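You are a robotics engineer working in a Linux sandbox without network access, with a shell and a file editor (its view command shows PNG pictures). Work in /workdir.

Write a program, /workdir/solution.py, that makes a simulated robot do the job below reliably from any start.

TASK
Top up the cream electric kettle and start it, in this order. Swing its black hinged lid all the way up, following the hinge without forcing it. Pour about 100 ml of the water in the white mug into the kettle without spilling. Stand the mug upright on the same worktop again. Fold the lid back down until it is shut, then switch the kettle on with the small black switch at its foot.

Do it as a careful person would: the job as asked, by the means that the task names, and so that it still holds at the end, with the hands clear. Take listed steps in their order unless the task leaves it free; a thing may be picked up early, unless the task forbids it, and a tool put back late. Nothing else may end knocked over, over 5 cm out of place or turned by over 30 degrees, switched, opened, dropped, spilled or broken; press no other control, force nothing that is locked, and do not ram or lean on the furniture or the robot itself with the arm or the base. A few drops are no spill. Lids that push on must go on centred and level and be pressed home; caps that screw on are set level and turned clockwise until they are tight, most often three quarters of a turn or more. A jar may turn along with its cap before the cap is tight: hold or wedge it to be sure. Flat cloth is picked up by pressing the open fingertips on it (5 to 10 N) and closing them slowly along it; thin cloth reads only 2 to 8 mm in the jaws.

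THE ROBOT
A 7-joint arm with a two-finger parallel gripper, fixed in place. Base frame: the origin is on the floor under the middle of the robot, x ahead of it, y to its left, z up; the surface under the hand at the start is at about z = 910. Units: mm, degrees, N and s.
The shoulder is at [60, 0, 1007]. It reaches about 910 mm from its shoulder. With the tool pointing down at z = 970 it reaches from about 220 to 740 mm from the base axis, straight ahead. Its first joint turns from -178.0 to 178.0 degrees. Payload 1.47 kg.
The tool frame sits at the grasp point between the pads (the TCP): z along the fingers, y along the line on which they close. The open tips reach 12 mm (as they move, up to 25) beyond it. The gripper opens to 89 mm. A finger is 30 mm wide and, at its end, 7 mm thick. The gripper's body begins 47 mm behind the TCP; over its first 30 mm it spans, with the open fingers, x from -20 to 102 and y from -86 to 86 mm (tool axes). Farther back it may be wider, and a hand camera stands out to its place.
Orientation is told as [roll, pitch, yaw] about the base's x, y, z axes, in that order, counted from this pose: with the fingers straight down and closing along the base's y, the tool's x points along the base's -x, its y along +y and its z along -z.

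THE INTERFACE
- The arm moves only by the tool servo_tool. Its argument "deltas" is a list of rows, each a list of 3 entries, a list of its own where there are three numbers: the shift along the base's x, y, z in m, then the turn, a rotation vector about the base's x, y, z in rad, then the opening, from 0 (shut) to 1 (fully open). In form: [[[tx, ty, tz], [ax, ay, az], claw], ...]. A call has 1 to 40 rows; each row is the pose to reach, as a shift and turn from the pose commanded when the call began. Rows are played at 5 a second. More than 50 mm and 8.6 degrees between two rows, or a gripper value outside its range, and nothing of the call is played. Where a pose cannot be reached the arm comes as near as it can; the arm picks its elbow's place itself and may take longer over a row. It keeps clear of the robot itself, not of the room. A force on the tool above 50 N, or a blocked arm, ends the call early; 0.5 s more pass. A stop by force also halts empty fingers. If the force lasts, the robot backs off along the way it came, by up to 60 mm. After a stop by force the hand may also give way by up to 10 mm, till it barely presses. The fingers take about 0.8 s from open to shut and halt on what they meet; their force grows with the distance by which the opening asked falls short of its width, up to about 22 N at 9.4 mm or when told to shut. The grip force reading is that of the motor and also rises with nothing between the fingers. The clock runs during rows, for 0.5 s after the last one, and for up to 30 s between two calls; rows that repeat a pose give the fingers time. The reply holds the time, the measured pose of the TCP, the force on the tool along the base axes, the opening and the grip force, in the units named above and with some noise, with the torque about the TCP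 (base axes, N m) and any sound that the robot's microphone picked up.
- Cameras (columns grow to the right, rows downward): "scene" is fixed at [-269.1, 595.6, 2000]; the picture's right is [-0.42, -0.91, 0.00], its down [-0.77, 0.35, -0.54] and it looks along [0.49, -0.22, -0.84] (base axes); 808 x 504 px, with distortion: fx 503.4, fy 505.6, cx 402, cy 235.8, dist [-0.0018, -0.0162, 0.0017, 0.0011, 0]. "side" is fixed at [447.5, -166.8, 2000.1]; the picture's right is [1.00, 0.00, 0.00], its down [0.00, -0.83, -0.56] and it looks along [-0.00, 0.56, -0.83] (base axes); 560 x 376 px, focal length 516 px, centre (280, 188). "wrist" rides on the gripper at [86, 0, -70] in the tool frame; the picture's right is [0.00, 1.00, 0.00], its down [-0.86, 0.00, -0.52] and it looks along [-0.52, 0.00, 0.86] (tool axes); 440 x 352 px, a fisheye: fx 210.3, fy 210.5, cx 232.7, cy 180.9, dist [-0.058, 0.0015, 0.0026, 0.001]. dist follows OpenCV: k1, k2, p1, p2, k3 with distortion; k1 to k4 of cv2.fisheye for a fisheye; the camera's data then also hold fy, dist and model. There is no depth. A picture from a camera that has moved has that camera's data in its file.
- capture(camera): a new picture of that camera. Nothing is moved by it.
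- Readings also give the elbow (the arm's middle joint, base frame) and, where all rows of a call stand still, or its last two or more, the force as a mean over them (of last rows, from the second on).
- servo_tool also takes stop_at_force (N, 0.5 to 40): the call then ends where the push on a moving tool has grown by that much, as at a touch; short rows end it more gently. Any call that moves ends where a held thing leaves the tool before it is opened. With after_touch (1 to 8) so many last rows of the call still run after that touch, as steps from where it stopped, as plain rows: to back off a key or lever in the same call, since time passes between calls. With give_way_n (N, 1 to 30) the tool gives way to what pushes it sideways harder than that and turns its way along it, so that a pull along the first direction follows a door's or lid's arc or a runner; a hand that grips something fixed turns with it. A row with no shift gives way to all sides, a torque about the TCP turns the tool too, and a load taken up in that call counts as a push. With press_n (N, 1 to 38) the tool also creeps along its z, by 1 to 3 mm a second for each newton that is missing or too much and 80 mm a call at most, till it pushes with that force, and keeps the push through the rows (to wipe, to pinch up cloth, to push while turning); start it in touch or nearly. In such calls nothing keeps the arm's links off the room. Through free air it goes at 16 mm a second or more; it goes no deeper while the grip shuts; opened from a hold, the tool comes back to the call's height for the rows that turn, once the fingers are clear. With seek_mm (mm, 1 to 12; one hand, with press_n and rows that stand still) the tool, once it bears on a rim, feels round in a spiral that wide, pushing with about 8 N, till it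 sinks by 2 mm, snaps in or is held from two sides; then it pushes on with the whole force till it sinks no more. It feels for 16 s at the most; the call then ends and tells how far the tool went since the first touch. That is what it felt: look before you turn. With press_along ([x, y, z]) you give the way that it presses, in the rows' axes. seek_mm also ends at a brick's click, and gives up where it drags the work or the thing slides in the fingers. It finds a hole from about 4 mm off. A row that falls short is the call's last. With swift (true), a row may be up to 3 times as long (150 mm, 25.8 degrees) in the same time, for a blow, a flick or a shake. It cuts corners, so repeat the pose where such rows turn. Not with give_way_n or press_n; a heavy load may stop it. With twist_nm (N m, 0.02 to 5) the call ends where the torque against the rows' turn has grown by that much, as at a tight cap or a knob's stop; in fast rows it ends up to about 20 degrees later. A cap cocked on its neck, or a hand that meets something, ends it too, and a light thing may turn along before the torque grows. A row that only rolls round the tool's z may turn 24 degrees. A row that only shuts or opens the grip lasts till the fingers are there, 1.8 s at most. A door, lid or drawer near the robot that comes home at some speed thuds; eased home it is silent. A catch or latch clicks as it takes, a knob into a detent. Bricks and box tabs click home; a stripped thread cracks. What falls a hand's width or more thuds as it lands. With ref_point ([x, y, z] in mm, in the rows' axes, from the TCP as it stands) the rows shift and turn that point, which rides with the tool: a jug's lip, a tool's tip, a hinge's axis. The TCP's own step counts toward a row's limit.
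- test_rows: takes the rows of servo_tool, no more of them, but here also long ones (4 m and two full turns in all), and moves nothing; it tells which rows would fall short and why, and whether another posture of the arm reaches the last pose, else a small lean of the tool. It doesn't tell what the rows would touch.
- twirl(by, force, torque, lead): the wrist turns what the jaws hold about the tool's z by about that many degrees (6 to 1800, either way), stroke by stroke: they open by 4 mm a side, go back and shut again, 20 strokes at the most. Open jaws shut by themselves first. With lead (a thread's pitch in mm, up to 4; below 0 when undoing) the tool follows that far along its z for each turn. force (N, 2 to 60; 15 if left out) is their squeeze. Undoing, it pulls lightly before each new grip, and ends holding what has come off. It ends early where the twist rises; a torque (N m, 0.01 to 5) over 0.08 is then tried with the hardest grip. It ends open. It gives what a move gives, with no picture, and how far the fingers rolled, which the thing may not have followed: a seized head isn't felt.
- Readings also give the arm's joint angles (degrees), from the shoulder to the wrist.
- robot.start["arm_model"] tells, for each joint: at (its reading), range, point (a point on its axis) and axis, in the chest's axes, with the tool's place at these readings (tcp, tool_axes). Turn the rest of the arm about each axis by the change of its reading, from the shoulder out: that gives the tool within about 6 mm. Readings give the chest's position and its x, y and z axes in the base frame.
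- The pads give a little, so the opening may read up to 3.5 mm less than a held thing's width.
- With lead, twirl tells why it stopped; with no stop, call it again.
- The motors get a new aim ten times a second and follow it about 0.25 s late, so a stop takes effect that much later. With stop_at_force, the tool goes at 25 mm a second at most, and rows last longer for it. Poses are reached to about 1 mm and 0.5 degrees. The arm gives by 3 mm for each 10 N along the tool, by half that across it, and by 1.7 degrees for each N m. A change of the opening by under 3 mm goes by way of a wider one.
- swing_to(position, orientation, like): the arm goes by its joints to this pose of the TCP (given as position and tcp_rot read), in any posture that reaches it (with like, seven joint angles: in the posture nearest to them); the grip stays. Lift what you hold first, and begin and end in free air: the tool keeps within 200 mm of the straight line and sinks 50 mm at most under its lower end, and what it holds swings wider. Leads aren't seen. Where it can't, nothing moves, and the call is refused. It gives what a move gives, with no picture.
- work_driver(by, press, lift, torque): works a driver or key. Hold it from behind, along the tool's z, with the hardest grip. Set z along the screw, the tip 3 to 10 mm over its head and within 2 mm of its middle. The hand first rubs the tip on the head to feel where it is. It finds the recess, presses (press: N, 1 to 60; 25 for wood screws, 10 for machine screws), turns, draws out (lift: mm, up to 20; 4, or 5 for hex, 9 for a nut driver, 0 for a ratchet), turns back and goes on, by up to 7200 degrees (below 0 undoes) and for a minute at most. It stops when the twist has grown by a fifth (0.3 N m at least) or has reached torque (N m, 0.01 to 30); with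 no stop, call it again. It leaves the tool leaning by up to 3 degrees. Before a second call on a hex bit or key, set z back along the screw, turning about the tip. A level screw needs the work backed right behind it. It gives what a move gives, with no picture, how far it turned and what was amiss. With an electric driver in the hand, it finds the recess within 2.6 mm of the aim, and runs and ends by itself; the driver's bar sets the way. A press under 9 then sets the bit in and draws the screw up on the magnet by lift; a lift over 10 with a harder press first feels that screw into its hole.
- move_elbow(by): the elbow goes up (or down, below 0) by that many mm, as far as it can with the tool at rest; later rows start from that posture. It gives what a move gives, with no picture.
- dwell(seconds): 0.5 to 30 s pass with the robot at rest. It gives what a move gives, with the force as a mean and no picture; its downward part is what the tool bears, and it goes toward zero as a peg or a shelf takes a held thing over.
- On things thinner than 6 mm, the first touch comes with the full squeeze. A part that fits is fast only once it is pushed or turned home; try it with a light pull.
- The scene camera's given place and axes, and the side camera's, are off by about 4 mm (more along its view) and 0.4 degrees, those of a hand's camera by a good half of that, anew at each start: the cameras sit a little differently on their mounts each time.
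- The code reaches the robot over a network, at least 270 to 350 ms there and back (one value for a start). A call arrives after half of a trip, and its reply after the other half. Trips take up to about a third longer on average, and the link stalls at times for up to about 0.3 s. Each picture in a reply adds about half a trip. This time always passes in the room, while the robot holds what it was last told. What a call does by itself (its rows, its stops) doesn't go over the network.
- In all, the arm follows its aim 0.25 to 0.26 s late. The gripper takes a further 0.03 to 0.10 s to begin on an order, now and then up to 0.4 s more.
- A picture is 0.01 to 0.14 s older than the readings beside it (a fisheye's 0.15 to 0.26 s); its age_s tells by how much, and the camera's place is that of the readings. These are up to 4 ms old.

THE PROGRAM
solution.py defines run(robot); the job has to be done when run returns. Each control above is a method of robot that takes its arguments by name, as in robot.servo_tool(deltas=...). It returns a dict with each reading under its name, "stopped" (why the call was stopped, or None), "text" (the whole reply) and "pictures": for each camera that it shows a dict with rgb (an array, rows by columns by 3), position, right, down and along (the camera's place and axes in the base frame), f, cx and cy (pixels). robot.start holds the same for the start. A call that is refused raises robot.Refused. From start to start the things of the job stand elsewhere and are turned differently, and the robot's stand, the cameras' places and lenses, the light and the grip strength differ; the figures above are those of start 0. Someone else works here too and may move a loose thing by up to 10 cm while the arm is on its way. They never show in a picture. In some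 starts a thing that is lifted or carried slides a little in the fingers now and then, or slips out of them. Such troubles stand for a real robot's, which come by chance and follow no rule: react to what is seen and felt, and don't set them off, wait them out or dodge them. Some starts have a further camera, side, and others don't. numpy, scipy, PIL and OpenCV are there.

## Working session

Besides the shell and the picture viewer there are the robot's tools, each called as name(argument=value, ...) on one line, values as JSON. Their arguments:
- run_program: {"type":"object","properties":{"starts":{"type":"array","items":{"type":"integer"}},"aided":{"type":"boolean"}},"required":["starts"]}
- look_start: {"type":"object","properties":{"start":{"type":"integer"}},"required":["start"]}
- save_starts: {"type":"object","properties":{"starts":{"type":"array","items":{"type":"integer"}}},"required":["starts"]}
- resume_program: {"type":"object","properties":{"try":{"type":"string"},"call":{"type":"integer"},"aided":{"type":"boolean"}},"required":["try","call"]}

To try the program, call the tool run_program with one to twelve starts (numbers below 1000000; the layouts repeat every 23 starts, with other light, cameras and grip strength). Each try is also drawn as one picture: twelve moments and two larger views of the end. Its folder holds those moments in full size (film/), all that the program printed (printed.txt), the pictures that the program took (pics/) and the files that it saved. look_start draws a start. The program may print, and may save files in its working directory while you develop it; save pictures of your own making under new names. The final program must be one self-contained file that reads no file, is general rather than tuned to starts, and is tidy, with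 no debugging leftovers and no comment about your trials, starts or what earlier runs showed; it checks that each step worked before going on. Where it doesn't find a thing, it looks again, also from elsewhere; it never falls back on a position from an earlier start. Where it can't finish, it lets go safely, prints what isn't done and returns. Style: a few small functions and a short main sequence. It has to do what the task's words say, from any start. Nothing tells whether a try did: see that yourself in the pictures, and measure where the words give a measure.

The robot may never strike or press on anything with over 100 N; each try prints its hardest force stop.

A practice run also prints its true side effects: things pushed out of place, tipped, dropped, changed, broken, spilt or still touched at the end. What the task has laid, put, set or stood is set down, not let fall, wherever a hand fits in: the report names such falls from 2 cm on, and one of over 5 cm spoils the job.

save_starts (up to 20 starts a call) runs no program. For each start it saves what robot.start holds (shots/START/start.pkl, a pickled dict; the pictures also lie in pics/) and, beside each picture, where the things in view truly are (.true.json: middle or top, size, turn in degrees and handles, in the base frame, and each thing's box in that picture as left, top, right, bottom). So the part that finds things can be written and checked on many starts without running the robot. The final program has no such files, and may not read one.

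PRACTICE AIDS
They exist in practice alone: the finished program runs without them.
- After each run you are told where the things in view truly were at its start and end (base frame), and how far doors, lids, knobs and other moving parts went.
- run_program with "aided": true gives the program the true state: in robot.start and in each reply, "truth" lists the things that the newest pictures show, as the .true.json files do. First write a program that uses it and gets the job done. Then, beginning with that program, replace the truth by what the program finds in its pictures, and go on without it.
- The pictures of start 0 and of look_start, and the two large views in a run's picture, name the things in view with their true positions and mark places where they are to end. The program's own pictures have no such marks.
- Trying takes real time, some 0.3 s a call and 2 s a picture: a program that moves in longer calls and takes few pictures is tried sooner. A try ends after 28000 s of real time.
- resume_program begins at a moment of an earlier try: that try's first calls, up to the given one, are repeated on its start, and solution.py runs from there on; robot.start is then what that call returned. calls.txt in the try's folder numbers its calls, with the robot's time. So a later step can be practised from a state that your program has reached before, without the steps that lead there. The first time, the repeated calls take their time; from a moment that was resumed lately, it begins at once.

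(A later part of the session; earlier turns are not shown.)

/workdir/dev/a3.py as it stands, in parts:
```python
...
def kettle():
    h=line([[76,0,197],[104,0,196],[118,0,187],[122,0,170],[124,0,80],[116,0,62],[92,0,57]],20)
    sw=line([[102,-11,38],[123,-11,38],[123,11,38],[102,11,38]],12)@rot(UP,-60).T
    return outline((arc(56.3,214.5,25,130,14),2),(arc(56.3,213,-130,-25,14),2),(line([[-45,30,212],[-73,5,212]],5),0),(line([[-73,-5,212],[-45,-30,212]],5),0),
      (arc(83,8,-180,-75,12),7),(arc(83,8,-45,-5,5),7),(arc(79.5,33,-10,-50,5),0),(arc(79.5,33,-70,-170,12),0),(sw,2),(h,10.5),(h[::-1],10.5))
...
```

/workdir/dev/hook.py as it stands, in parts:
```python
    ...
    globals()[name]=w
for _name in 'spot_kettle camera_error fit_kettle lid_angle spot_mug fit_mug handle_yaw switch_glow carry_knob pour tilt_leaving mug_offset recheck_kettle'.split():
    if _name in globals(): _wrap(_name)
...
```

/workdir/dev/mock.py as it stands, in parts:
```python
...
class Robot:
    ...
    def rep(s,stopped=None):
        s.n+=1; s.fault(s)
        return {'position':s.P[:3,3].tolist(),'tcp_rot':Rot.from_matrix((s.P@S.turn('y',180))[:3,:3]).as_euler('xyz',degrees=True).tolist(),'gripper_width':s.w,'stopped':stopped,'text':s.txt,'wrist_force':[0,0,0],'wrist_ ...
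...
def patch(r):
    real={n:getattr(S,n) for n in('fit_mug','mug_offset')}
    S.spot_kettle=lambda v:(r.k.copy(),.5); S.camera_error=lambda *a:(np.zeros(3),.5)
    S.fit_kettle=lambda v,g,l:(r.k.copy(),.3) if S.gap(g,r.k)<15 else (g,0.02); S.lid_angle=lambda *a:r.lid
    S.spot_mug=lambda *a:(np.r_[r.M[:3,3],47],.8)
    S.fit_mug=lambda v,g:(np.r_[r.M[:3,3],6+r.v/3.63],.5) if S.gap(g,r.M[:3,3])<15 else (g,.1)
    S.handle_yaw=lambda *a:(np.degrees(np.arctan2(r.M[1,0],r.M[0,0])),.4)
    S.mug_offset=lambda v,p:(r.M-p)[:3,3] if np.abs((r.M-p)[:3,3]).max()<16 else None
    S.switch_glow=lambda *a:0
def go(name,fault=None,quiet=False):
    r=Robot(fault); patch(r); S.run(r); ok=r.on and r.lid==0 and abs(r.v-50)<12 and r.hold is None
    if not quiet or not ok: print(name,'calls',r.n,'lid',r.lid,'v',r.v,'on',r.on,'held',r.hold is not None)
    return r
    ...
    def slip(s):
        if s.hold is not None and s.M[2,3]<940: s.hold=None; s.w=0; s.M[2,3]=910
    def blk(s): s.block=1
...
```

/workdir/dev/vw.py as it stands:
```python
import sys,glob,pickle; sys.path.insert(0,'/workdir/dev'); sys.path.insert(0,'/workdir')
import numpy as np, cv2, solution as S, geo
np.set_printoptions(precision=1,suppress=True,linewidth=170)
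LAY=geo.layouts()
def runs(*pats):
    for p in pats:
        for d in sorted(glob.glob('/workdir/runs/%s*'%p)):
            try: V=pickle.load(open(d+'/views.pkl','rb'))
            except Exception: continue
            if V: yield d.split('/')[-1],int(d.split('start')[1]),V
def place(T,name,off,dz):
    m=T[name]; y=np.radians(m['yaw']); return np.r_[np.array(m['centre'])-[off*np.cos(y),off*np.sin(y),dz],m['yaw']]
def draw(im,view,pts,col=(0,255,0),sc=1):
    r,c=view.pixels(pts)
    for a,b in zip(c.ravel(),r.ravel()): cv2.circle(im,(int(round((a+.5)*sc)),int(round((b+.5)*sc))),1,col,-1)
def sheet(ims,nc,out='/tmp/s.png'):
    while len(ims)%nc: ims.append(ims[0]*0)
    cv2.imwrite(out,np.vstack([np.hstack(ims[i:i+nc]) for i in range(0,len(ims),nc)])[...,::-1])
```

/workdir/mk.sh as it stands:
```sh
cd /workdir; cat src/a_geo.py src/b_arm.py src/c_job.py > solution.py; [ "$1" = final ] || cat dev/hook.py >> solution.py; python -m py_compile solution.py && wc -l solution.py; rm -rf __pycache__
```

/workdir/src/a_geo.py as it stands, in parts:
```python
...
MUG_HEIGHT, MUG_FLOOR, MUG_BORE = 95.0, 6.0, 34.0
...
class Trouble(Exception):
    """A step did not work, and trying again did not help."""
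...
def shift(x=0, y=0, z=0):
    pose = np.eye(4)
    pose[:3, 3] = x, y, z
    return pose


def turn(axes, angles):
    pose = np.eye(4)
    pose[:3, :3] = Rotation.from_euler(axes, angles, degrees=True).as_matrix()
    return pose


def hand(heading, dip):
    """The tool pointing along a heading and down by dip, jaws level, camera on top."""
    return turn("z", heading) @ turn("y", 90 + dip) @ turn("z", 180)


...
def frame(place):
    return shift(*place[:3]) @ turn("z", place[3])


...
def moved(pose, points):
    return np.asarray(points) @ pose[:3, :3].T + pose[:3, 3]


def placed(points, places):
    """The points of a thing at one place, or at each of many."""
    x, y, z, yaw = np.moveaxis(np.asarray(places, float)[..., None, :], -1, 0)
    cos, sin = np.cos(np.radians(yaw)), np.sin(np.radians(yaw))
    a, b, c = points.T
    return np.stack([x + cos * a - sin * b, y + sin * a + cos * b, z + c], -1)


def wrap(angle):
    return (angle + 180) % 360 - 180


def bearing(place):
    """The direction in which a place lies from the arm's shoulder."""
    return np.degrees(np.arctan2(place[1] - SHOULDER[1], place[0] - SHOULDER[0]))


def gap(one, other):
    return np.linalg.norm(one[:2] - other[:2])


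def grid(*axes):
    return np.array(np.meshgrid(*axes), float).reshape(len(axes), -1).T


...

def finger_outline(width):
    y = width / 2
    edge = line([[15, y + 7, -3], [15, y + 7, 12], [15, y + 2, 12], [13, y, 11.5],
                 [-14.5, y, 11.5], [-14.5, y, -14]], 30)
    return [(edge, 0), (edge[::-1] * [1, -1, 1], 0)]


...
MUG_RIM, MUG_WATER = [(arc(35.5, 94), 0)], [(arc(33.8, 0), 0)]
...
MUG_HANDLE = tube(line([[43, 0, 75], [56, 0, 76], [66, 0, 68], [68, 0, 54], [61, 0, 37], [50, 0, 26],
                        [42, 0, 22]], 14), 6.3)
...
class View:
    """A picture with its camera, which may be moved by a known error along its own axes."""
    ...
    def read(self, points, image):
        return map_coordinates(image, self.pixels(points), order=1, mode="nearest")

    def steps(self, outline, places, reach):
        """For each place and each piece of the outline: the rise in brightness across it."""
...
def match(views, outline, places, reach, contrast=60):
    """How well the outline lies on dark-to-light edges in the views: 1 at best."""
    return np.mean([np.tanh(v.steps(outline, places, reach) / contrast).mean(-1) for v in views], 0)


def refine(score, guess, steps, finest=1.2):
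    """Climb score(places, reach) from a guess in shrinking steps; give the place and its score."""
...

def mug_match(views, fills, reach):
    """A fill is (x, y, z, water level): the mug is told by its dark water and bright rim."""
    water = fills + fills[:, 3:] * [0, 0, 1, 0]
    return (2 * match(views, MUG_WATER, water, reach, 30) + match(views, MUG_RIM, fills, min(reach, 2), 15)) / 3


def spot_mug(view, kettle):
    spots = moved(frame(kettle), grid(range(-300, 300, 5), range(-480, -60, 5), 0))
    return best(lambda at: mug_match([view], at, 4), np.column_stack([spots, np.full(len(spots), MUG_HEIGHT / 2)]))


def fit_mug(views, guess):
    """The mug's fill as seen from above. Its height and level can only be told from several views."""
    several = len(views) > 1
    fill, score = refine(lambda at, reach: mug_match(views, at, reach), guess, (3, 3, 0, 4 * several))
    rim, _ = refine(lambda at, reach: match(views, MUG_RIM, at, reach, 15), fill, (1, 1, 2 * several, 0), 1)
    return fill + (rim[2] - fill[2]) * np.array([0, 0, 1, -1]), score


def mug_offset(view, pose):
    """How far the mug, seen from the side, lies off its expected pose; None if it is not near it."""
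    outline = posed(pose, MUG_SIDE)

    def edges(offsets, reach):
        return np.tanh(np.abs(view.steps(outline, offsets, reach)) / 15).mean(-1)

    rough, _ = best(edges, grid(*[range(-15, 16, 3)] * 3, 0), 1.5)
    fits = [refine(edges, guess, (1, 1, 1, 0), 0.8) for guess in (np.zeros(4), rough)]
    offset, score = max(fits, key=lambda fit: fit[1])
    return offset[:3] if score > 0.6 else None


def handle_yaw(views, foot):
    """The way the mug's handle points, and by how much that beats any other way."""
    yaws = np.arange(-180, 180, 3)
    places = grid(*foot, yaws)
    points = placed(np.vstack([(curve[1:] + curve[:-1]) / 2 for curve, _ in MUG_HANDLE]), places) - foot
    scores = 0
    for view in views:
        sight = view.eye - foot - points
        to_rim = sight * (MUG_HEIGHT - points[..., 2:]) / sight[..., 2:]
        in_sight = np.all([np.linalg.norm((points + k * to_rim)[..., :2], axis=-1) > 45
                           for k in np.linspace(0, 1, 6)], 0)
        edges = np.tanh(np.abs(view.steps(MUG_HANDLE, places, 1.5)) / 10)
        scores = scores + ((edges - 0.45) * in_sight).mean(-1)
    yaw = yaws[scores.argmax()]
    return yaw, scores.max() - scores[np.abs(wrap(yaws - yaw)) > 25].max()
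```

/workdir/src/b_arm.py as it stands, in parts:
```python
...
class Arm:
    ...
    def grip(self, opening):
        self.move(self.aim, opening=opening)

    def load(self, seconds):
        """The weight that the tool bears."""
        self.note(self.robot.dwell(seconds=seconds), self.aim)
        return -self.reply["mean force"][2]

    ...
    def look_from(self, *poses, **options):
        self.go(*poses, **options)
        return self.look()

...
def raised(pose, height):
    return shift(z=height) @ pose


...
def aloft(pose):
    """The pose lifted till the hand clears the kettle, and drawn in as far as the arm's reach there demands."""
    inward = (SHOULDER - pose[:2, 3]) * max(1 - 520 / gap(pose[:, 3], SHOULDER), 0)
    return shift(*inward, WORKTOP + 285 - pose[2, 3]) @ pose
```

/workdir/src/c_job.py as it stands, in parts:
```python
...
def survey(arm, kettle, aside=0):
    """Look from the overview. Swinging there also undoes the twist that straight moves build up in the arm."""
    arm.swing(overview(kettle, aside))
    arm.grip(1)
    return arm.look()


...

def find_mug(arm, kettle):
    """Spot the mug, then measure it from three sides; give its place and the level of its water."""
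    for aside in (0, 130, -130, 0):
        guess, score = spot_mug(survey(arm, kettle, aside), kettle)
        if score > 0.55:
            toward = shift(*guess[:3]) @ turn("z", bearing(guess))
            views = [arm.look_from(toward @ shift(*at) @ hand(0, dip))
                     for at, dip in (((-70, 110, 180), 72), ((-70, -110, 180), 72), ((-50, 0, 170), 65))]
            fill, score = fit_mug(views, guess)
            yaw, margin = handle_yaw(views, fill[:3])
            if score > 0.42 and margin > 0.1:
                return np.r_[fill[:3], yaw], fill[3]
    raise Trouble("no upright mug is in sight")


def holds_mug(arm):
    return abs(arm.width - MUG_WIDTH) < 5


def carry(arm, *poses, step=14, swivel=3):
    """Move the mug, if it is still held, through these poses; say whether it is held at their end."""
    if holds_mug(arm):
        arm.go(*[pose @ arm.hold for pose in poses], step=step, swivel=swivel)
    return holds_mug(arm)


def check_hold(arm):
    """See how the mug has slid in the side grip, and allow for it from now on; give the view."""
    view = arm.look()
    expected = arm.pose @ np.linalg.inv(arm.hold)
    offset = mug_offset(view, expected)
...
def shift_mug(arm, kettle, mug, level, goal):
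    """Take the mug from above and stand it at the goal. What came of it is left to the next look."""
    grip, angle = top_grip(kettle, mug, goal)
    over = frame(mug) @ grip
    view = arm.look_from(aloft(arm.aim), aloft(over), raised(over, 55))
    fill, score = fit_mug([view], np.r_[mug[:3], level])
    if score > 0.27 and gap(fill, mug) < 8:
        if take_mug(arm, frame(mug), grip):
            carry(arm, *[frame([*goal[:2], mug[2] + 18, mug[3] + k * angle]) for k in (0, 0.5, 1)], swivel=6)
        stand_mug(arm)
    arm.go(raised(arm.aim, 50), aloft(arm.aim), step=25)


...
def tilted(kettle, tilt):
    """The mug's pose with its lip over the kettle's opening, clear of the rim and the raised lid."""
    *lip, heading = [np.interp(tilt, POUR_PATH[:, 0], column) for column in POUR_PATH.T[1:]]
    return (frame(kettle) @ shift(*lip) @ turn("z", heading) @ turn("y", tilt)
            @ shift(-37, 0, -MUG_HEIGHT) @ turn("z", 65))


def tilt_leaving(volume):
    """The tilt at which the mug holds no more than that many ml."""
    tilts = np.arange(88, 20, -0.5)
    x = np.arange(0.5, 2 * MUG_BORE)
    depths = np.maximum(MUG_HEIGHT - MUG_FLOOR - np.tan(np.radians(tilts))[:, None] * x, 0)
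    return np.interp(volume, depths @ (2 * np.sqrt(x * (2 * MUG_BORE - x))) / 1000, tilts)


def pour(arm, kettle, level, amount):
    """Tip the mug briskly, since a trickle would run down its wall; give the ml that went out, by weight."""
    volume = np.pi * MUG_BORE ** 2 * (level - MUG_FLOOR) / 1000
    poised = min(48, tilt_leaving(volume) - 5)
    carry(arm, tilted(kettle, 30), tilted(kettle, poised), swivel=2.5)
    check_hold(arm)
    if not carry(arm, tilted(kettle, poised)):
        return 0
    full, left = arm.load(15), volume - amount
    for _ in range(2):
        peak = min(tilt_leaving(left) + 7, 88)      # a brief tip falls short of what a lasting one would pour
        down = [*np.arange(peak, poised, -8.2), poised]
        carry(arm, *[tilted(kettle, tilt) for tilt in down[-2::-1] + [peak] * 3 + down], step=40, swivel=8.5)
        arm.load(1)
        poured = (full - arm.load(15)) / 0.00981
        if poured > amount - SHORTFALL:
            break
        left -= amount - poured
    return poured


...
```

View /tmp/s.png

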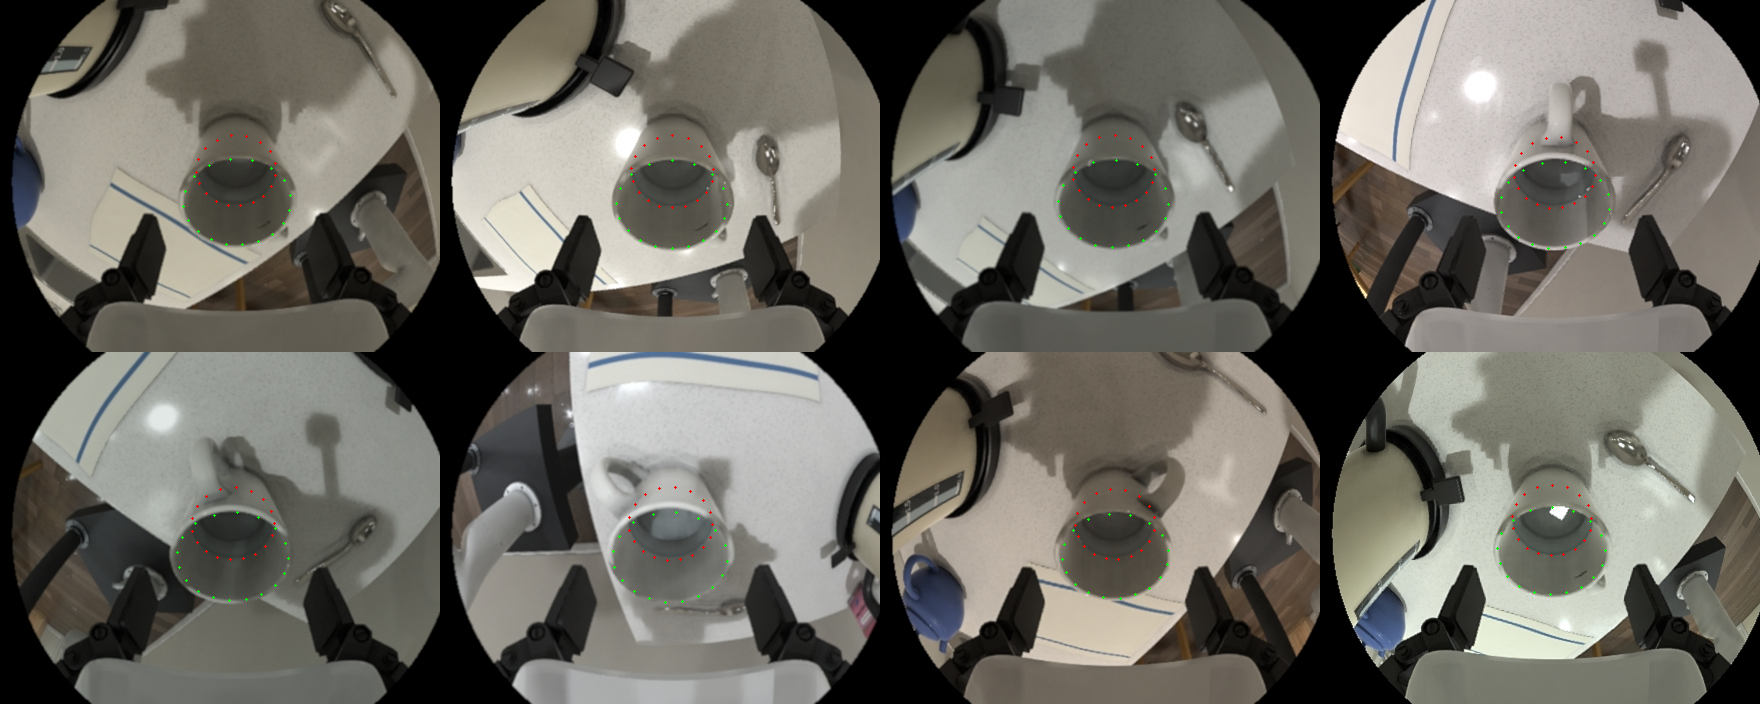

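```bash
cd /workdir && cat > dev/b15.py <<'E'
from vw import *
SH=S.MUG_WATER[0][0]; SH=((SH[1:]+SH[:-1])/2)[:,:2]
def half(views,fills,reach):
    water=fills+fills[:,3:]*[0,0,1,0]; sc=0
    for v in views:
        sight=v.eye-water[:,:3]; lean=sight[:,:2]/sight[:,2:]*(95-fills[:,3:])
        shown=np.linalg.norm(SH+lean[:,None],axis=-1)<36.5
        w=np.tanh(v.steps(S.MUG_WATER,water,reach)/30); rim=np.tanh(v.steps(S.MUG_RIM,fills,min(reach,2))/15)
        sc=sc+((w*shown).sum(-1)/np.maximum(shown.sum(-1),5)+rim.mean(-1))/2
    return sc/len(views)
S.mug_match=half; rng=np.random.default_rng(0); R={}
for name,st,V in runs('024','023','022','019'):
    for i,(n,who,pose,err,shot,T) in enumerate(V):
        if 'shift_mug' in who and 'white mug' in T:
            m=place(T,'white mug',18,47); f,s=S.fit_mug([S.View(x[4],x[3]) for x in V[i-3:i]],np.r_[m[:3],47]); v=S.View(shot,err)
            for reach in (1.5,2,3):
              for r in (0,6,8,12,20,40):
                for a in np.arange(0,6.2,.4) if r else [0]:
                    g=f+[r*np.cos(a),r*np.sin(a),0,0]
                    R.setdefault((reach,r),[]).append(half([v],g+S.grid([-2,0,2],[-2,0,2],0,0),reach).max())
for k,x in R.items(): print(k,len(x),np.percentile(x,[0,5,50,95,100]).round(2).tolist())
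E
time python dev/b15.py
```

```text
(1.5, 0) 27 [0.45, 0.46, 0.55, 0.63, 0.65]
(1.5, 6) 432 [0.06, 0.16, 0.39, 0.54, 0.66]
(1.5, 8) 432 [0.04, 0.11, 0.29, 0.45, 0.55]
(1.5, 12) 432 [0.04, 0.1, 0.22, 0.34, 0.4]
(1.5, 20) 432 [-0.06, 0.05, 0.15, 0.27, 0.34]
(1.5, 40) 432 [-0.13, -0.01, 0.09, 0.24, 0.34]
(2, 0) 27 [0.48, 0.51, 0.59, 0.66, 0.69]
(2, 6) 432 [0.08, 0.2, 0.45, 0.6, 0.7]
(2, 8) 432 [0.05, 0.14, 0.35, 0.52, 0.65]
(2, 12) 432 [0.02, 0.12, 0.26, 0.4, 0.48]
(2, 20) 432 [-0.1, 0.05, 0.17, 0.32, 0.44]
(2, 40) 432 [-0.15, -0.02, 0.1, 0.28, 0.36]
(3, 0) 27 [0.49, 0.53, 0.62, 0.7, 0.72]
(3, 6) 432 [0.09, 0.23, 0.49, 0.65, 0.72]
(3, 8) 432 [0.05, 0.17, 0.38, 0.57, 0.69]
(3, 12) 432 [0.01, 0.14, 0.29, 0.44, 0.54]
(3, 20) 432 [-0.15, 0.06, 0.2, 0.36, 0.5]
(3, 40) 432 [-0.18, -0.03, 0.11, 0.3, 0.43]
real	0m14.119s
user	0m14.018s
sys	0m0.276s
```

```bash
cd /workdir && python - <<'E'
p='src/a_geo.py'; s=open(p).read()
a=s.index('def mug_match'); b=s.index('def fit_mug')
s=s[:a]+'''def mug_match(views, fills, reach):
    """A fill is (x, y, z, water level): the mug is told by its bright rim and the dark water that shows in it."""
    feet, levels = fills * [1, 1, 1, 0], fills[:, 3:]
    water = feet + levels * [0, 0, 1, 0]
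    scores = match(views, MUG_RIM, feet, min(reach, 2), 15)
    for view in views:
        sight = view.eye - water[:, :3]
        lean = sight[:, :2] / sight[:, 2:] * (MUG_HEIGHT - levels)
        shown = np.linalg.norm(middles(MUG_WATER)[:, :2] + lean[:, None], axis=-1) < MUG_BORE + 2.5
        edges = np.tanh(view.steps(MUG_WATER, water, reach) / 30)
        scores += (edges * shown).sum(-1) / np.maximum(shown.sum(-1), 5) / len(views)
    return scores / 2


def spot_mug(view, kettle):
    """The likeliest fill on the worktop before the kettle."""
    spots = grid(range(-300, 300, 5), range(-400, -60, 5), 0)
    spots = moved(frame(kettle), spots[np.linalg.norm(spots, axis=1) > 125])
    fills = np.column_stack([spots, np.full(len(spots), MUG_HEIGHT / 2)])
    return fills[mug_match([view], fills, 4).argmax()]


def mug_still_at(view, fill):
    return mug_match([view], fill + grid((-2, 0, 2), (-2, 0, 2), 0, 0), 1.5).max() > 0.35


'''+s[b:]
a=s.index('def fit_mug'); b=s.index('def mug_offset')
s=s[:a]+'''def fit_mug(views, guess):
    """The mug's fill as seen from above, from several sides."""
    fill, score = refine(lambda at, reach: mug_match(views, at, reach), guess, (3, 3, 0, 4))
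    rim, _ = refine(lambda at, reach: match(views, MUG_RIM, at, reach, 15), fill, (1, 1, 2, 0), 1)
    return fill + (rim[2] - fill[2]) * np.array([0, 0, 1, -1]), score


'''+s[b:]
s=s.replace('''def finger_outline(width):''','''def middles(outline):
    return np.vstack([(curve[1:] + curve[:-1]) / 2 for curve, _ in outline])


def finger_outline(width):''')
s=s.replace("placed(np.vstack([(curve[1:] + curve[:-1]) / 2 for curve, _ in MUG_HANDLE]), places)","placed(middles(MUG_HANDLE), places)")
open(p,'w').write(s)
E
sh mk.sh final; cat > dev/b14.py <<'E'
from vw import *
rng=np.random.default_rng(0); Bc=[];O=[];R={}
for name,st,V in runs('019','02'):
    K=LAY[st%23]; kettle=np.r_[K[0],K[1]]
    for i,(n,who,pose,err,shot,T) in enumerate(V):
        if 'white mug' not in T: continue
        m=place(T,'white mug',18,47); v=S.View(shot,err)
        if 'find_mug' in who and pose[2,3]>1240:
            loc=S.grid(range(-300,300,5),range(-400,-60,5),0); loc=loc[np.hypot(*loc[:,:2].T)>125]
            sp=S.moved(S.frame(kettle),loc); sc=S.mug_match([v],np.c_[sp,np.full(len(sp),47.5)],4); d=np.linalg.norm(sp[:,:2]-m[:2],axis=1); O.append((sc[d<15].max(),sc[d>30].max(),d[sc.argmax()]))
        if ('shift_mug' in who or 'top_up' in who) and all('find_mug' in x[1] for x in V[i-3:i]):
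            W=[S.View(x[4],x[3]) for x in V[i-3:i]]
            for k in range(6):
                a=rng.uniform(0,6.3); r=rng.uniform(8,50) if k<3 else rng.uniform(0,6); g=np.r_[m[:2]+r*np.array([np.cos(a),np.sin(a)]),910,47.5]
                f,s=S.fit_mug(W,g); Bc.append((r,S.gap(f,m),S.gap(f,g),s,f[2],f[3]))
            if 'shift_mug' in who:
              for r in (0,8,12,20,40):
                for a in np.arange(0,6.2,.4) if r else [0]:
                    R.setdefault(r,[]).append(S.mug_match([v],f+[r*np.cos(a),r*np.sin(a),0,0]+S.grid([-2,0,2],[-2,0,2],0,0),1.5).max())
O=np.array(O); print('overview true',np.sort(O[:,0])[:6].round(2).tolist(),'false',np.sort(O[:,1])[-4:].round(2).tolist(),np.sort(O[:,2])[-4:])
X=np.array(Bc); bad=X[:,1]>4; g=X[:,0]<6.1; print('wrong',bad.sum(),np.sort(X[bad,3])[-4:].round(2).tolist(),'right',np.sort(X[g,3])[:3].round(2).tolist(),'err %.1f max %.1f'%(X[g,1].mean(),X[g,1].max()),'z %.1f+-%.1f level %.1f+-%.1f'%(X[g,4].mean(),X[g,4].std(),X[g,5].mean(),X[g,5].std()),np.percentile(X[g,5],[0,100]))
for k,x in R.items(): print(k,len(x),np.percentile(x,[0,5,50,95,100]).round(2).tolist())
E
time python dev/b14.py; python - <<'E'
import re,glob,numpy as np
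R=[]
for f in sorted(glob.glob('/workdir/runs/02[2-4]*/log.txt')):
    t=open(f).read(); p=re.findall(r'pour -> ([\d.]+)',t)
    if not p: continue
    pre=t[:t.index('pour/load')]; lv=float(re.findall(r'fit_mug -> \(\[.* ([\d.]+)\]',pre)[-1]); tl=re.findall(r'tilt_leaving -> ([\d.]+)',t)
    L=[float(x) for x in re.findall(r'pour/load.*? F \S+ \S+ (\S+)',t)]; tilt=re.findall(r'pour/load.*?tilt (\d+)',t)
    R.append((lv,float(p[0]),-L[0],-L[-1])); print(f.split('/')[-2],lv,tl,p,L,tilt[-1:])
R=np.array(R); print(R.mean(0),R.std(0))
E
```

```text
765 solution.py
overview true [0.38, 0.65, 0.74, 0.75, 0.75, 0.8] false [0.46, 0.47, 0.5, 0.51] [ 5.9  6.1  6.4 74.5]
wrong 124 [0.33, 0.36, 0.39, 0.42] right [0.61, 0.61, 0.61] err 0.8 max 1.7 z 910.7+-0.5 level 46.2+-0.5 [45.  47.2]
0 27 [0.42, 0.49, 0.58, 0.64, 0.66]
8 432 [0.03, 0.11, 0.27, 0.4, 0.49]
12 432 [0.02, 0.1, 0.21, 0.31, 0.37]
20 432 [-0.05, 0.04, 0.14, 0.26, 0.35]
40 432 [-0.12, -0.0, 0.09, 0.21, 0.28]
022_start105 46.8 ['54.87', '73.54'] ['100.92'] [-4.28, -3.57, -3.29] ['47']
022_start108 47.4 ['54.50', '73.03'] ['103.98'] [-4.39, -3.39, -3.37] ['48']
022_start109 46.3 ['55.20', '74.00'] ['104.99'] [-4.34, -3.06, -3.31] ['48']
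022_start110 45.4 ['55.73', '74.76'] ['112.13'] [-4.32, -3.29, -3.22] ['48']
022_start111 47.1 ['54.69', '73.29'] ['88.69'] [-4.34, -3.27, -3.47] ['45']
022_start112 46.0 ['55.38', '74.26'] ['103.98'] [-4.37, -3.3, -3.35] ['48']
022_start113 47.2 ['54.64', '73.23'] ['95.82'] [-4.24, -3.07, -3.3] ['48']
022_start114 49.5 ['53.26', '71.37'] ['93.78'] [-4.31, -3.34, -3.39] ['48']
023_start109 45.9 ['55.40', '74.28'] ['108.05'] [-4.35, -3.2, -3.29] ['48']
023_start119 47.5 ['54.48', '73.00'] ['111.11'] [-4.36, -3.38, -3.27] ['48']
023_start131 46.2 ['55.22', '74.03'] ['101.94'] [-4.35, -3.46, -3.35] ['48']
024_start138003 46.4 ['55.14', '73.92'] ['110.09'] [-4.38, -3.4, -3.3] ['48']
024_start230005 47.5 ['54.49', '73.01'] ['106.01'] [-4.37, -3.26, -3.33] ['48']
024_start345006 45.3 ['55.77', '74.82'] ['110.09'] [-4.34, -3.2, -3.26] ['49']
024_start46000 47.3 ['54.56', '73.11'] ['103.98'] [-4.32, -3.01, -3.3] ['48']
024_start575009 46.3 ['55.20', '74.01'] ['95.82'] [-4.3, -3.4, -3.36] ['48']
024_start690014 46.0 ['55.37', '74.25'] ['103.98'] [-4.34, -3.59, -3.32] ['47']
024_start805018 45.5 ['55.63', '74.63'] ['109.07'] [-4.33, -3.16, -3.26] ['48']
024_start92002 45.5 ['55.63', '74.63'] ['109.07'] [-4.34, -3.16, -3.27] ['48']
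[ 46.58421053 103.86842105   4.33526316   3.31631579] [0.99855852 6.28167616 0.03484831 0.0554608 ]
real	0m53.314s
user	0m51.202s
sys	0m1.896s
```

```bash
cd /workdir && python - <<'E'
p='src/c_job.py'; s=open(p).read()
a=s.index('def find_mug'); b=s.index('def holds_mug')
s=s[:a]+'''def find_mug(arm, kettle):
    """Spot the mug, then measure it from three sides; give its place and the level of its water."""
    for aside in (0, 130, -130, 0):
        guess = spot_mug(survey(arm, kettle, aside), kettle)
        toward = shift(*guess[:3]) @ turn("z", bearing(guess))
        views = [arm.look_from(toward @ shift(*at) @ hand(0, dip))
                 for at, dip in (((-70, 110, 180), 72), ((-70, -110, 180), 72), ((-50, 0, 170), 65))]
        fill, score = fit_mug(views, guess)
        yaw, margin = handle_yaw(views, fill[:3])
        if score > 0.5 and margin > 0.1:
            return np.r_[fill[:3], yaw], fill[3]
    raise Trouble("no upright mug is in sight")


'''+s[b:]
s=s.replace('''    if holds_mug(arm):
        arm.go(*[pose @ arm.hold for pose in poses], step=step, swivel=swivel)
    return holds_mug(arm)
''','''    try:
        if holds_mug(arm):
            arm.go(*[pose @ arm.hold for pose in poses], step=step, swivel=swivel)
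    except Trouble:
        arm.grip(0)         # a slip ends the move too: the jaws then shut on nothing
        if holds_mug(arm):
            raise
    return holds_mug(arm)
''')
s=s.replace('''    view = arm.look_from(aloft(arm.aim), aloft(over), raised(over, 55))
    fill, score = fit_mug([view], np.r_[mug[:3], level])
    if score > 0.27 and gap(fill, mug) < 8:
''','''    view = arm.look_from(aloft(arm.aim), aloft(over), raised(over, 55))
    if mug_still_at(view, np.r_[mug[:3], level]):
''')
s=s.replace('''        carry(arm, *[tilted(kettle, tilt) for tilt in down[-2::-1] + [peak] * 3 + down], step=40, swivel=8.5)
''','''        tipping = [tilted(kettle, tilt) for tilt in down[-2::-1] + [peak] * 3 + down]
        if not carry(arm, *tipping, step=40, swivel=8.5):
            raise Trouble("the mug fell while pouring")
''').replace("min(tilt_leaving(left) + 7, 88)      #","min(tilt_leaving(left) + 6.5, 88)    #")
open(p,'w').write(s)
p='src/a_geo.py'; s=open(p).read()
s=s.replace(".max() > 0.35",".max() > 0.33")
open(p,'w').write(s)
p='dev/mock.py'; s=open(p).read()
s=s.replace("S.spot_mug=lambda *a:(np.r_[r.M[:3,3],47],.8)","S.spot_mug=lambda *a:np.r_[r.M[:3,3],47]; S.mug_still_at=lambda v,f:S.gap(f,r.M[:3,3])<10")
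s=s.replace("6+r.v/3.63],.5)","6+r.v/3.63],.7)")
s=s.replace("            s.P=P\n","            s.P=P\n            if s.hold is not None and getattr(s,'drop',0) and s.M[2,2]>.99:\n                s.drop=0; s.hold=None; s.w=0; s.M=S.shift(3,9,910-s.M[2,3])@s.M; return s.rep('the held thing left the tool')\n")
s=s.replace("        if s.hold is not None and s.M[2,3]<940: s.hold=None; s.w=0; s.M[2,3]=910","        if s.hold is not None and s.M[2,3]<945: s.drop=1")
open(p,'w').write(s)
p='dev/hook.py'; s=open(p).read()
s=s.replace("recheck_kettle'.split()","recheck_kettle mug_still_at'.split()")
open(p,'w').write(s)
E
sh mk.sh final; time python dev/mock.py; sh mk.sh
```

```text
770 solution.py
Poured about 98 ml.
plain calls 108 lid 0 v 52.0 on True held False
== mug moved
   Poured about ml. 106
== kettle moved
   Poured about ml. 106
== slip
   Poured about ml. 106
== blocked
   Poured about ml. 46
   Not done: open the lid; pour the water and stand the mug; shut the lid; switch the kettle on (blocked). calls lid v on False held False [6, 7, 8, 9, 10, 21, 22]
   Not done: pour the water and stand the mug; shut the lid; switch the kettle on (blocked). calls lid v on False held False 27
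   ASSERT DROPPED [40, 72]
   Not done: pour the water and stand the mug; shut the lid; switch the kettle on (blocked). calls lid v 52.0 on False held False 10
   Poured about ml. Not done: shut the lid; switch the kettle on (blocked). calls lid v 52.0 on False held False [78, 79, 80, 81, 82, 93, 94]
   Poured about ml. Not done: switch the kettle on (blocked). calls lid v 52.0 on False held False [98, 99, 100, 101, 102]
   Poured about ml. Not done: switch the kettle on (blocked). [104, 105]
825 solution.py
real	2m45.943s
user	2m45.007s
sys	0m0.097s
```

run_program(starts=[46001,460007,7001,7002,7003,7004], aided=true)

```text
start 46001: the program ran to its end; ended at 249 s after 112 calls; force stops 0; side effects: none; picture: runs/025_start46001/film.png
truly, at the start (base frame, mm): kettle lid middle [534.0, 499.0, 1125.0], turned to -0.0 degrees (shut 0.0, open 82.0); white mug middle [319.0, 284.0, 957.0], turned 100.0 degrees; kettle middle [554.0, 479.0, 1024.0], turned -45.0 degrees; right wash counter worktop top [396.0, 506.0, 910.0], turned -45.0 degrees; kettle switch middle [503.0, 393.0, 948.0], turned to 0.0 degrees (shut 0.0, open 14.0); teaspoon middle [445.0, 191.0, 917.0], turned 45.0 degrees
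truly, at the end (base frame, mm): kettle lid middle [535.0, 499.0, 1125.0], turned to -0.0 degrees (shut 0.0, open 82.0); white mug middle [369.0, 403.0, 957.0], turned 30.0 degrees; kettle middle [555.0, 479.0, 1024.0], turned -45.0 degrees; right wash counter worktop top [396.0, 506.0, 910.0], turned -45.0 degrees; kettle switch middle [504.0, 395.0, 939.0], turned to 14.0 degrees (shut 0.0, open 14.0); teaspoon middle [445.0, 191.0, 917.0], turned 45.0 degrees; kettle base middle [532.0, 501.0, 921.0], turned -45.0 degrees; striped dish cloth middle [172.0, 495.0, 911.0]
truly, parts that move: kettle lid turns from 0 (shut) to 82 (open) degrees: -0 at the start, -0 to 82 on the way, -0 at the end; kettle switch turns from 0 (shut) to 14 (open) degrees: 0 at the start, 0 to 14 on the way, 14 at the end; top wash counter drawer slides from 0 (shut) to 475 (open) mm: 0 at the start, 0 to 0 on the way, 0 at the end; second wash counter drawer slides from 0 (shut) to 475 (open) mm: 0 at the start, 0 to 0 on the way, 0 at the end
Poured about 101 ml.

start 460007: the program ran to its end; ended at 274 s after 129 calls; force stops 0; side effects: none; picture: runs/025_start460007/film.png
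truly, at the start (base frame, mm): kettle lid middle [534.0, 499.0, 1125.0], turned to -0.0 degrees (shut 0.0, open 82.0); white mug middle [262.0, 273.0, 957.0], turned 73.0 degrees; kettle middle [554.0, 479.0, 1024.0], turned -45.0 degrees; right wash counter worktop top [396.0, 506.0, 910.0], turned -45.0 degrees; kettle switch middle [503.0, 393.0, 948.0], turned to 0.0 degrees (shut 0.0, open 14.0)
truly, at the end (base frame, mm): kettle lid middle [534.0, 499.0, 1125.0], turned to -0.0 degrees (shut 0.0, open 82.0); white mug middle [369.0, 404.0, 957.0], turned 31.0 degrees; kettle middle [554.0, 479.0, 1024.0], turned -45.0 degrees; right wash counter worktop top [396.0, 506.0, 910.0], turned -45.0 degrees; kettle switch middle [503.0, 395.0, 939.0], turned to 14.0 degrees (shut 0.0, open 14.0); teaspoon middle [445.0, 191.0, 917.0], turned 45.0 degrees; kettle base middle [532.0, 501.0, 921.0], turned -45.0 degrees; striped dish cloth middle [172.0, 495.0, 911.0]
truly, parts that move: kettle lid turns from 0 (shut) to 82 (open) degrees: -0 at the start, -0 to 82 on the way, -0 at the end; kettle switch turns from 0 (shut) to 14 (open) degrees: 0 at the start, 0 to 14 on the way, 14 at the end; top wash counter drawer slides from 0 (shut) to 475 (open) mm: 0 at the start, 0 to 0 on the way, 0 at the end; second wash counter drawer slides from 0 (shut) to 475 (open) mm: 0 at the start, 0 to 0 on the way, 0 at the end
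Poured about 95 ml.

start 7001: the program ran to its end; ended at 251 s after 111 calls; force stops 0; side effects: none; picture: runs/025_start7001/film.png
truly, at the start (base frame, mm): kettle lid middle [731.0, 25.0, 1125.0], turned to -0.0 degrees (shut 0.0, open 82.0); white mug middle [405.0, 54.0, 957.0], turned 128.0 degrees; kettle middle [730.0, -3.0, 1024.0], turned -90.0 degrees; right wash counter worktop top [638.0, 127.0, 910.0], turned -90.0 degrees; kettle switch middle [633.0, -28.0, 948.0], turned to 0.0 degrees (shut 0.0, open 14.0)
truly, at the end (base frame, mm): kettle lid middle [731.0, 25.0, 1125.0], turned to -0.0 degrees (shut 0.0, open 82.0); white mug middle [547.0, 76.0, 957.0], turned -17.0 degrees; kettle middle [730.0, -3.0, 1024.0], turned -90.0 degrees; right wash counter worktop top [638.0, 127.0, 910.0], turned -90.0 degrees; kettle switch middle [635.0, -27.0, 939.0], turned to 14.0 degrees (shut 0.0, open 14.0); teaspoon middle [450.0, -130.0, 917.0], turned 0.0 degrees; striped dish cloth middle [472.0, 278.0, 911.0]; kettle base middle [730.0, 28.0, 921.0], turned -90.0 degrees
truly, parts that move: kettle lid turns from 0 (shut) to 82 (open) degrees: -0 at the start, -0 to 82 on the way, -0 at the end; kettle switch turns from 0 (shut) to 14 (open) degrees: 0 at the start, 0 to 14 on the way, 14 at the end; top wash counter drawer slides from 0 (shut) to 475 (open) mm: 0 at the start, 0 to 0 on the way, 0 at the end; second wash counter drawer slides from 0 (shut) to 475 (open) mm: 0 at the start, 0 to 0 on the way, 0 at the end
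Poured about 106 ml.

start 7002: the program ran to its end; ended at 244 s after 110 calls; force stops 0; side effects: none; picture: runs/025_start7002/film.png
truly, at the start (base frame, mm): kettle lid middle [534.0, 499.0, 1125.0], turned to -0.0 degrees (shut 0.0, open 82.0); white mug middle [377.0, 394.0, 957.0], turned 116.0 degrees; kettle middle [554.0, 479.0, 1024.0], turned -45.0 degrees; right wash counter worktop top [396.0, 506.0, 910.0], turned -45.0 degrees; kettle switch middle [503.0, 393.0, 948.0], turned to 0.0 degrees (shut 0.0, open 14.0)
truly, at the end (base frame, mm): kettle lid middle [535.0, 499.0, 1125.0], turned to -0.0 degrees (shut 0.0, open 82.0); white mug middle [370.0, 404.0, 957.0], turned 25.0 degrees; kettle middle [555.0, 479.0, 1024.0], turned -45.0 degrees; right wash counter worktop top [396.0, 506.0, 910.0], turned -45.0 degrees; kettle switch middle [505.0, 394.0, 939.0], turned to 14.0 degrees (shut 0.0, open 14.0); teaspoon middle [445.0, 191.0, 917.0], turned 45.0 degrees; kettle base middle [532.0, 501.0, 921.0], turned -45.0 degrees; striped dish cloth middle [172.0, 495.0, 911.0]
truly, parts that move: kettle lid turns from 0 (shut) to 82 (open) degrees: -0 at the start, -0 to 82 on the way, -0 at the end; kettle switch turns from 0 (shut) to 14 (open) degrees: 0 at the start, 0 to 14 on the way, 14 at the end; top wash counter drawer slides from 0 (shut) to 475 (open) mm: 0 at the start, 0 to 0 on the way, 0 at the end; second wash counter drawer slides from 0 (shut) to 475 (open) mm: 0 at the start, 0 to 0 on the way, 0 at the end
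Poured about 103 ml.

start 7003: the program ran to its end; ended at 258 s after 110 calls; force stops 0; side effects: none; picture: runs/025_start7003/film.png
truly, at the start (base frame, mm): kettle lid middle [605.0, 499.0, 1125.0], turned to -0.0 degrees (shut 0.0, open 82.0); white mug middle [479.0, 291.0, 957.0], turned -123.0 degrees; kettle middle [625.0, 479.0, 1024.0], turned -45.0 degrees; right wash counter worktop top [467.0, 506.0, 910.0], turned -45.0 degrees; kettle switch middle [573.0, 393.0, 948.0], turned to 0.0 degrees (shut 0.0, open 14.0)
truly, at the end (base frame, mm): kettle lid middle [606.0, 498.0, 1125.0], turned to -0.0 degrees (shut 0.0, open 82.0); white mug middle [443.0, 402.0, 957.0], turned 25.0 degrees; kettle middle [625.0, 478.0, 1024.0], turned -45.0 degrees; right wash counter worktop top [467.0, 506.0, 910.0], turned -45.0 degrees; kettle switch middle [575.0, 393.0, 938.0], turned to 14.0 degrees (shut 0.0, open 14.0); teaspoon middle [516.0, 191.0, 917.0], turned 45.0 degrees; kettle base middle [602.0, 501.0, 921.0], turned -45.0 degrees; striped dish cloth middle [243.0, 495.0, 911.0]
truly, parts that move: kettle lid turns from 0 (shut) to 82 (open) degrees: -0 at the start, -0 to 82 on the way, -0 at the end; kettle switch turns from 0 (shut) to 14 (open) degrees: 0 at the start, 0 to 14 on the way, 14 at the end; top wash counter drawer slides from 0 (shut) to 475 (open) mm: 0 at the start, 0 to 0 on the way, 0 at the end; second wash counter drawer slides from 0 (shut) to 475 (open) mm: 0 at the start, 0 to 0 on the way, 0 at the end
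Poured about 98 ml.

start 7004: the program ran to its end; ended at 235 s after 110 calls; force stops 0; side effects: none; picture: runs/025_start7004/film.png
truly, at the start (base frame, mm): kettle lid middle [499.0, 463.0, 1125.0], turned to -0.0 degrees (shut 0.0, open 82.0); white mug middle [357.0, 365.0, 957.0], turned 27.0 degrees; kettle middle [519.0, 443.0, 1024.0], turned -45.0 degrees; right wash counter worktop top [361.0, 471.0, 910.0], turned -45.0 degrees; kettle switch middle [467.0, 358.0, 948.0], turned to 0.0 degrees (shut 0.0, open 14.0)
truly, at the end (base frame, mm): kettle lid middle [500.0, 463.0, 1125.0], turned to -0.0 degrees (shut 0.0, open 82.0); white mug middle [335.0, 369.0, 957.0], turned 25.0 degrees; kettle middle [519.0, 443.0, 1024.0], turned -45.0 degrees; right wash counter worktop top [361.0, 471.0, 910.0], turned -45.0 degrees; kettle switch middle [469.0, 359.0, 939.0], turned to 14.0 degrees (shut 0.0, open 14.0); teaspoon middle [410.0, 156.0, 917.0], turned 45.0 degrees; kettle base middle [497.0, 465.0, 921.0], turned -45.0 degrees; striped dish cloth middle [137.0, 460.0, 911.0]
truly, parts that move: kettle lid turns from 0 (shut) to 82 (open) degrees: -0 at the start, -0 to 82 on the way, -0 at the end; kettle switch turns from 0 (shut) to 14 (open) degrees: 0 at the start, 0 to 14 on the way, 14 at the end; top wash counter drawer slides from 0 (shut) to 475 (open) mm: 0 at the start, 0 to 0 on the way, 0 at the end; second wash counter drawer slides from 0 (shut) to 475 (open) mm: 0 at the start, 0 to 0 on the way, 0 at the end
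Poured about 108 ml.
```

```bash
cd /workdir && grep -A75 "^#25 " runs/025_start460007/log.txt | sed -E 's/ in tool.*//; s/ e \[.*\] q .* w / w /; s/: the force on the tool changed.*HELD/ HELD/' | grep -vE "look_from|survey/" | cut -c1-170; grep -l "MOVED" runs/02*/log.txt;  grep -h "mug_still_at" runs/025*/log.txt | sort | uniq -c
```

```text
#25 look wrist   MUG [256.7 255.8 910.0] 73.0
     fit_kettle -> ([532.2 501.8 910.7 -45.4] 0.21)
     recheck_kettle -> [532.2 501.8 910.7 -45.4]
     lid_angle -> 82.00
#28 look wrist   MUG [256.7 255.8 910.0] 73.0
     spot_mug -> [258.1 259.8 910.7 47.5]
#30 look wrist   MUG [256.7 255.8 910.0] 73.0
#32 look wrist   MUG [256.7 255.8 910.0] 73.0
#34 look wrist   MUG [256.7 255.8 910.0] 73.0
     fit_mug -> ([256.9 256.0 911.2 45.8] 0.71)
     handle_yaw -> (72 0.07)
#37 look wrist   MUG [256.7 255.8 910.0] 73.0
     spot_mug -> [332.2 241.6 910.7 47.5]
#39 look wrist   MUG [256.7 255.8 910.0] 73.0
#41 look wrist   MUG [256.7 255.8 910.0] 73.0
#43 look wrist   MUG [256.7 255.8 910.0] 73.0
     fit_mug -> ([328.3 228.6 910.3 38.2] 0.11)
     handle_yaw -> (135 0.31)
#46 look wrist   MUG [256.7 255.8 910.0] 73.0
     spot_mug -> [258.1 259.8 910.7 47.5]
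#48 look wrist   MUG [256.7 255.8 910.0] 73.0
#50 look wrist   MUG [256.7 255.8 910.0] 73.0
#52 look wrist   MUG [256.7 255.8 910.0] 73.0
     fit_mug -> ([256.8 256.1 911.0 45.9] 0.72)
     handle_yaw -> (72 0.21)
#54 look wrist   MUG [256.7 255.8 910.0] 73.0
     mug_still_at -> True
#55 shift_mug/take_mug 88.8 w 88.7  
#56 take_mug/grip 90.4 w 78.1   HELD [16.0 1.5 26.8] tilt 0 z [910.0, 1005.0]
#57 take_mug/carry 92.3 w 78.1   HELD [16.4 0.9 25.8] tilt 0 z [928.0, 1023.0]
#58 shift_mug/carry 97.5 w 78.1   HELD [16.3 0.9 26.0] tilt 0 z [927.0, 1023.0]
#59 shift_mug/stand_mug 101.9 w 78.1 stopped in row 18 HELD [17.2 1.3 26.0] tilt 0 z [910.0, 1005.0]
#60 stand_mug/grip 103.4 w 88.9  
#61 ready_mug/shift_mug 106.4 w 88.9  
#64 look wrist   MUG [353.8 396.1 910.0] 26.0
     spot_mug -> [354.6 397.0 910.7 47.5]
#66 look wrist   MUG [353.8 396.1 910.0] 26.0
#68 look wrist   MUG [353.8 396.1 910.0] 26.0
#70 look wrist   MUG [353.8 396.1 910.0] 26.0
     fit_mug -> ([354.1 396.5 911.1 46.3] 0.69)
     handle_yaw -> (27 0.45)
#72 look wrist   MUG [353.8 396.1 910.0] 26.0
     mug_offset -> [-2.9 1.3 -0.2]
#73 pour_from/take_mug 129.2 w 88.9  
#74 take_mug/settle 130.4 w 88.9  
#75 take_mug/grip 132.1 w 78.3   HELD [6.1 6.1 32.8] tilt 0 z [910.0, 1005.0]
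#76 take_mug/carry 133.9 w 78.3   HELD [5.5 6.7 32.9] tilt 0 z [928.0, 1023.0]
#77 pour_from/carry 137.8 w 77.5   HELD [12.2 7.4 35.4] tilt 1 z [1100.0, 1199.0]
#78 look wrist  HELD [12.2 7.4 35.4] tilt 1 z [1100.0, 1199.0]  MUG [352.4 395.0 1103.0] 30.0
     mug_offset -> [-2.3 0.9 -6.5]
     fit_kettle -> ([529.4 501.6 909.3 -44.9] 0.16)
     recheck_kettle -> [529.4 501.6 909.3 -44.9]
     tilt_leaving -> 55.16
#79 pour/carry 143.9 w 77.5   HELD [12.6 7.3 35.2] tilt 48 z [1126.0, 1248.0]
runs/024_start46001/log.txt
      6      mug_still_at -> True
```

```bash
cd /workdir && sh mk.sh final && cat > dev/b16.py <<'E'
from vw import *
def scores(views,foot,con=10,base=.45,reach=1.5,rad=45):
    yaws=np.arange(-180,180,3); places=S.grid(*foot,yaws); points=S.placed(S.middles(S.MUG_HANDLE),places)-foot; out=[]
    for view in views:
        sight=view.eye-foot-points; to_rim=sight*(95-points[...,2:])/sight[...,2:]
        ins=np.all([np.linalg.norm((points+k*to_rim)[...,:2],axis=-1)>rad for k in np.linspace(0,1,6)],0)
        e=np.tanh(np.abs(view.steps(S.MUG_HANDLE,places,reach))/con); out.append(((e-base)*ins).mean(-1))
    return yaws,np.array(out)
D=[]
for name,st,V in runs('019','02'):
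    for i in range(2,len(V)):
        X=V[i-2:i+1]
        if all('find_mug' in x[1] and x[2][2,3]<1200 for x in X) and 'white mug' in X[0][5]:
            m=place(X[0][5],'white mug',18,47); W=[S.View(x[4],x[3]) for x in X]; f,s=S.fit_mug(W,np.r_[m[:3],47])
            if s>.5 and S.gap(X[2][2][:3,3],m)<60: D.append((name,X[0][0],m,W,f))
print(len(D))
if __name__=='__main__':
  for kw in ({},{'con':6},{'con':15},{'base':.55},{'reach':1},{'reach':2},{'reach':1,'con':6}):
    R=[]
    for name,n,m,W,f in D:
        y,s=scores(W,f[:3],**kw); s=s.sum(0); d=np.abs(S.wrap(y-m[3])); R.append((round(s[d<8].max()-s[d>25].max(),2),round(s[d<8].max(),2),name[9:],n,int(S.wrap(m[3]-S.bearing(m))),int(S.wrap(y[d>25][s[d>25].argmax()]-S.bearing(m)))))
    R.sort(); print(kw,np.median([r[0] for r in R]),[(float(r[0]),float(r[1]),*r[2:]) for r in R[:4]])
  ims=[]
  for name,n,m,W,f in D:
    if name=='025_start460007' and n<50:
        y,s=scores(W,f[:3]); d=np.abs(S.wrap(y-m[3])); yb=y[d>25][s.sum(0)[d>25].argmax()]; print(s[:,d.argmin()].round(2).tolist(),s[:,y==yb].round(2).tolist())
        for v in W:
            im=cv2.resize(v.shot['rgb'],None,fx=2,fy=2,interpolation=cv2.INTER_CUBIC); draw(im,v,S.placed(S.middles(S.MUG_HANDLE),np.r_[f[:3],yb]),(255,0,0),2); ims.append(im[:480,130:800])
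  sheet(ims,3)
E
python dev/b16.py
```

```text
770 solution.py
66
{} 0.45499998 [(0.07999999821186066, 0.5299999713897705, '460007', 30, 20, -115), (0.20000000298023224, 0.5699999928474426, '460007', 48, 20, -112), (0.20999999344348907, 0.5400000214576721, '109', 27, 23, -160), (0.2199999988079071, 0.4000000059604645, '690014', 50, -41, -145)]
{'con': 6} 0.45499998 [(0.1599999964237213, 0.5899999737739563, '690014', 50, -41, -148), (0.18000000715255737, 0.7900000214576721, '460007', 30, 20, -115), (0.20999999344348907, 0.7200000286102295, '690014', 30, -119, -145), (0.2199999988079071, 0.5899999737739563, '46001', 30, 54, -153)]
{'con': 15} 0.405 [(0.009999999776482582, 0.3199999928474426, '460007', 30, 20, -115), (0.14000000059604645, 0.36000001430511475, '460007', 48, 20, -112), (0.18000000715255737, 0.3100000023841858, '109', 27, 23, -160), (0.2199999988079071, 0.23999999463558197, '109', 44, -32, -109)]
{'base': 0.55} 0.43 [(0.029999999329447746, 0.3199999928474426, '460007', 30, 20, -115), (0.15000000596046448, 0.36000001430511475, '460007', 48, 20, -112), (0.2199999988079071, 0.23999999463558197, '109', 44, -32, -109), (0.23999999463558197, 0.2199999988079071, '690014', 50, -41, -145)]
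{'reach': 1} 0.39499998 [(0.07000000029802322, 0.3799999952316284, '460007', 30, 20, -115), (0.20000000298023224, 0.3400000035762787, '109', 27, 23, -160), (0.20999999344348907, 0.23999999463558197, '109', 44, -32, -109), (0.20999999344348907, 0.41999998688697815, '460007', 48, 20, -112)]
{'reach': 2} 0.48 [(0.07999999821186066, 0.6600000262260437, '460007', 30, 20, -115), (0.14000000059604645, 0.6200000047683716, '460007', 48, 20, -115), (0.1899999976158142, 0.5, '690014', 50, -41, -148), (0.20000000298023224, 0.6100000143051147, '690014', 30, -119, -145)]
{'reach': 1, 'con': 6} 0.44 [(0.14000000059604645, 0.6200000047683716, '460007', 30, 20, -115), (0.2199999988079071, 0.4300000071525574, '690014', 50, -41, -145), (0.23000000417232513, 0.6100000143051147, '109', 27, 23, -160), (0.23999999463558197, 0.46000000834465027, '109', 44, -32, -109)]
[0.25, 0.15000000596046448, 0.11999999731779099] [[0.0], [0.20000000298023224], [0.25999999046325684]]
[0.2800000011920929, 0.17000000178813934, 0.11999999731779099] [[0.0], [0.18000000715255737], [0.18000000715255737]]
```

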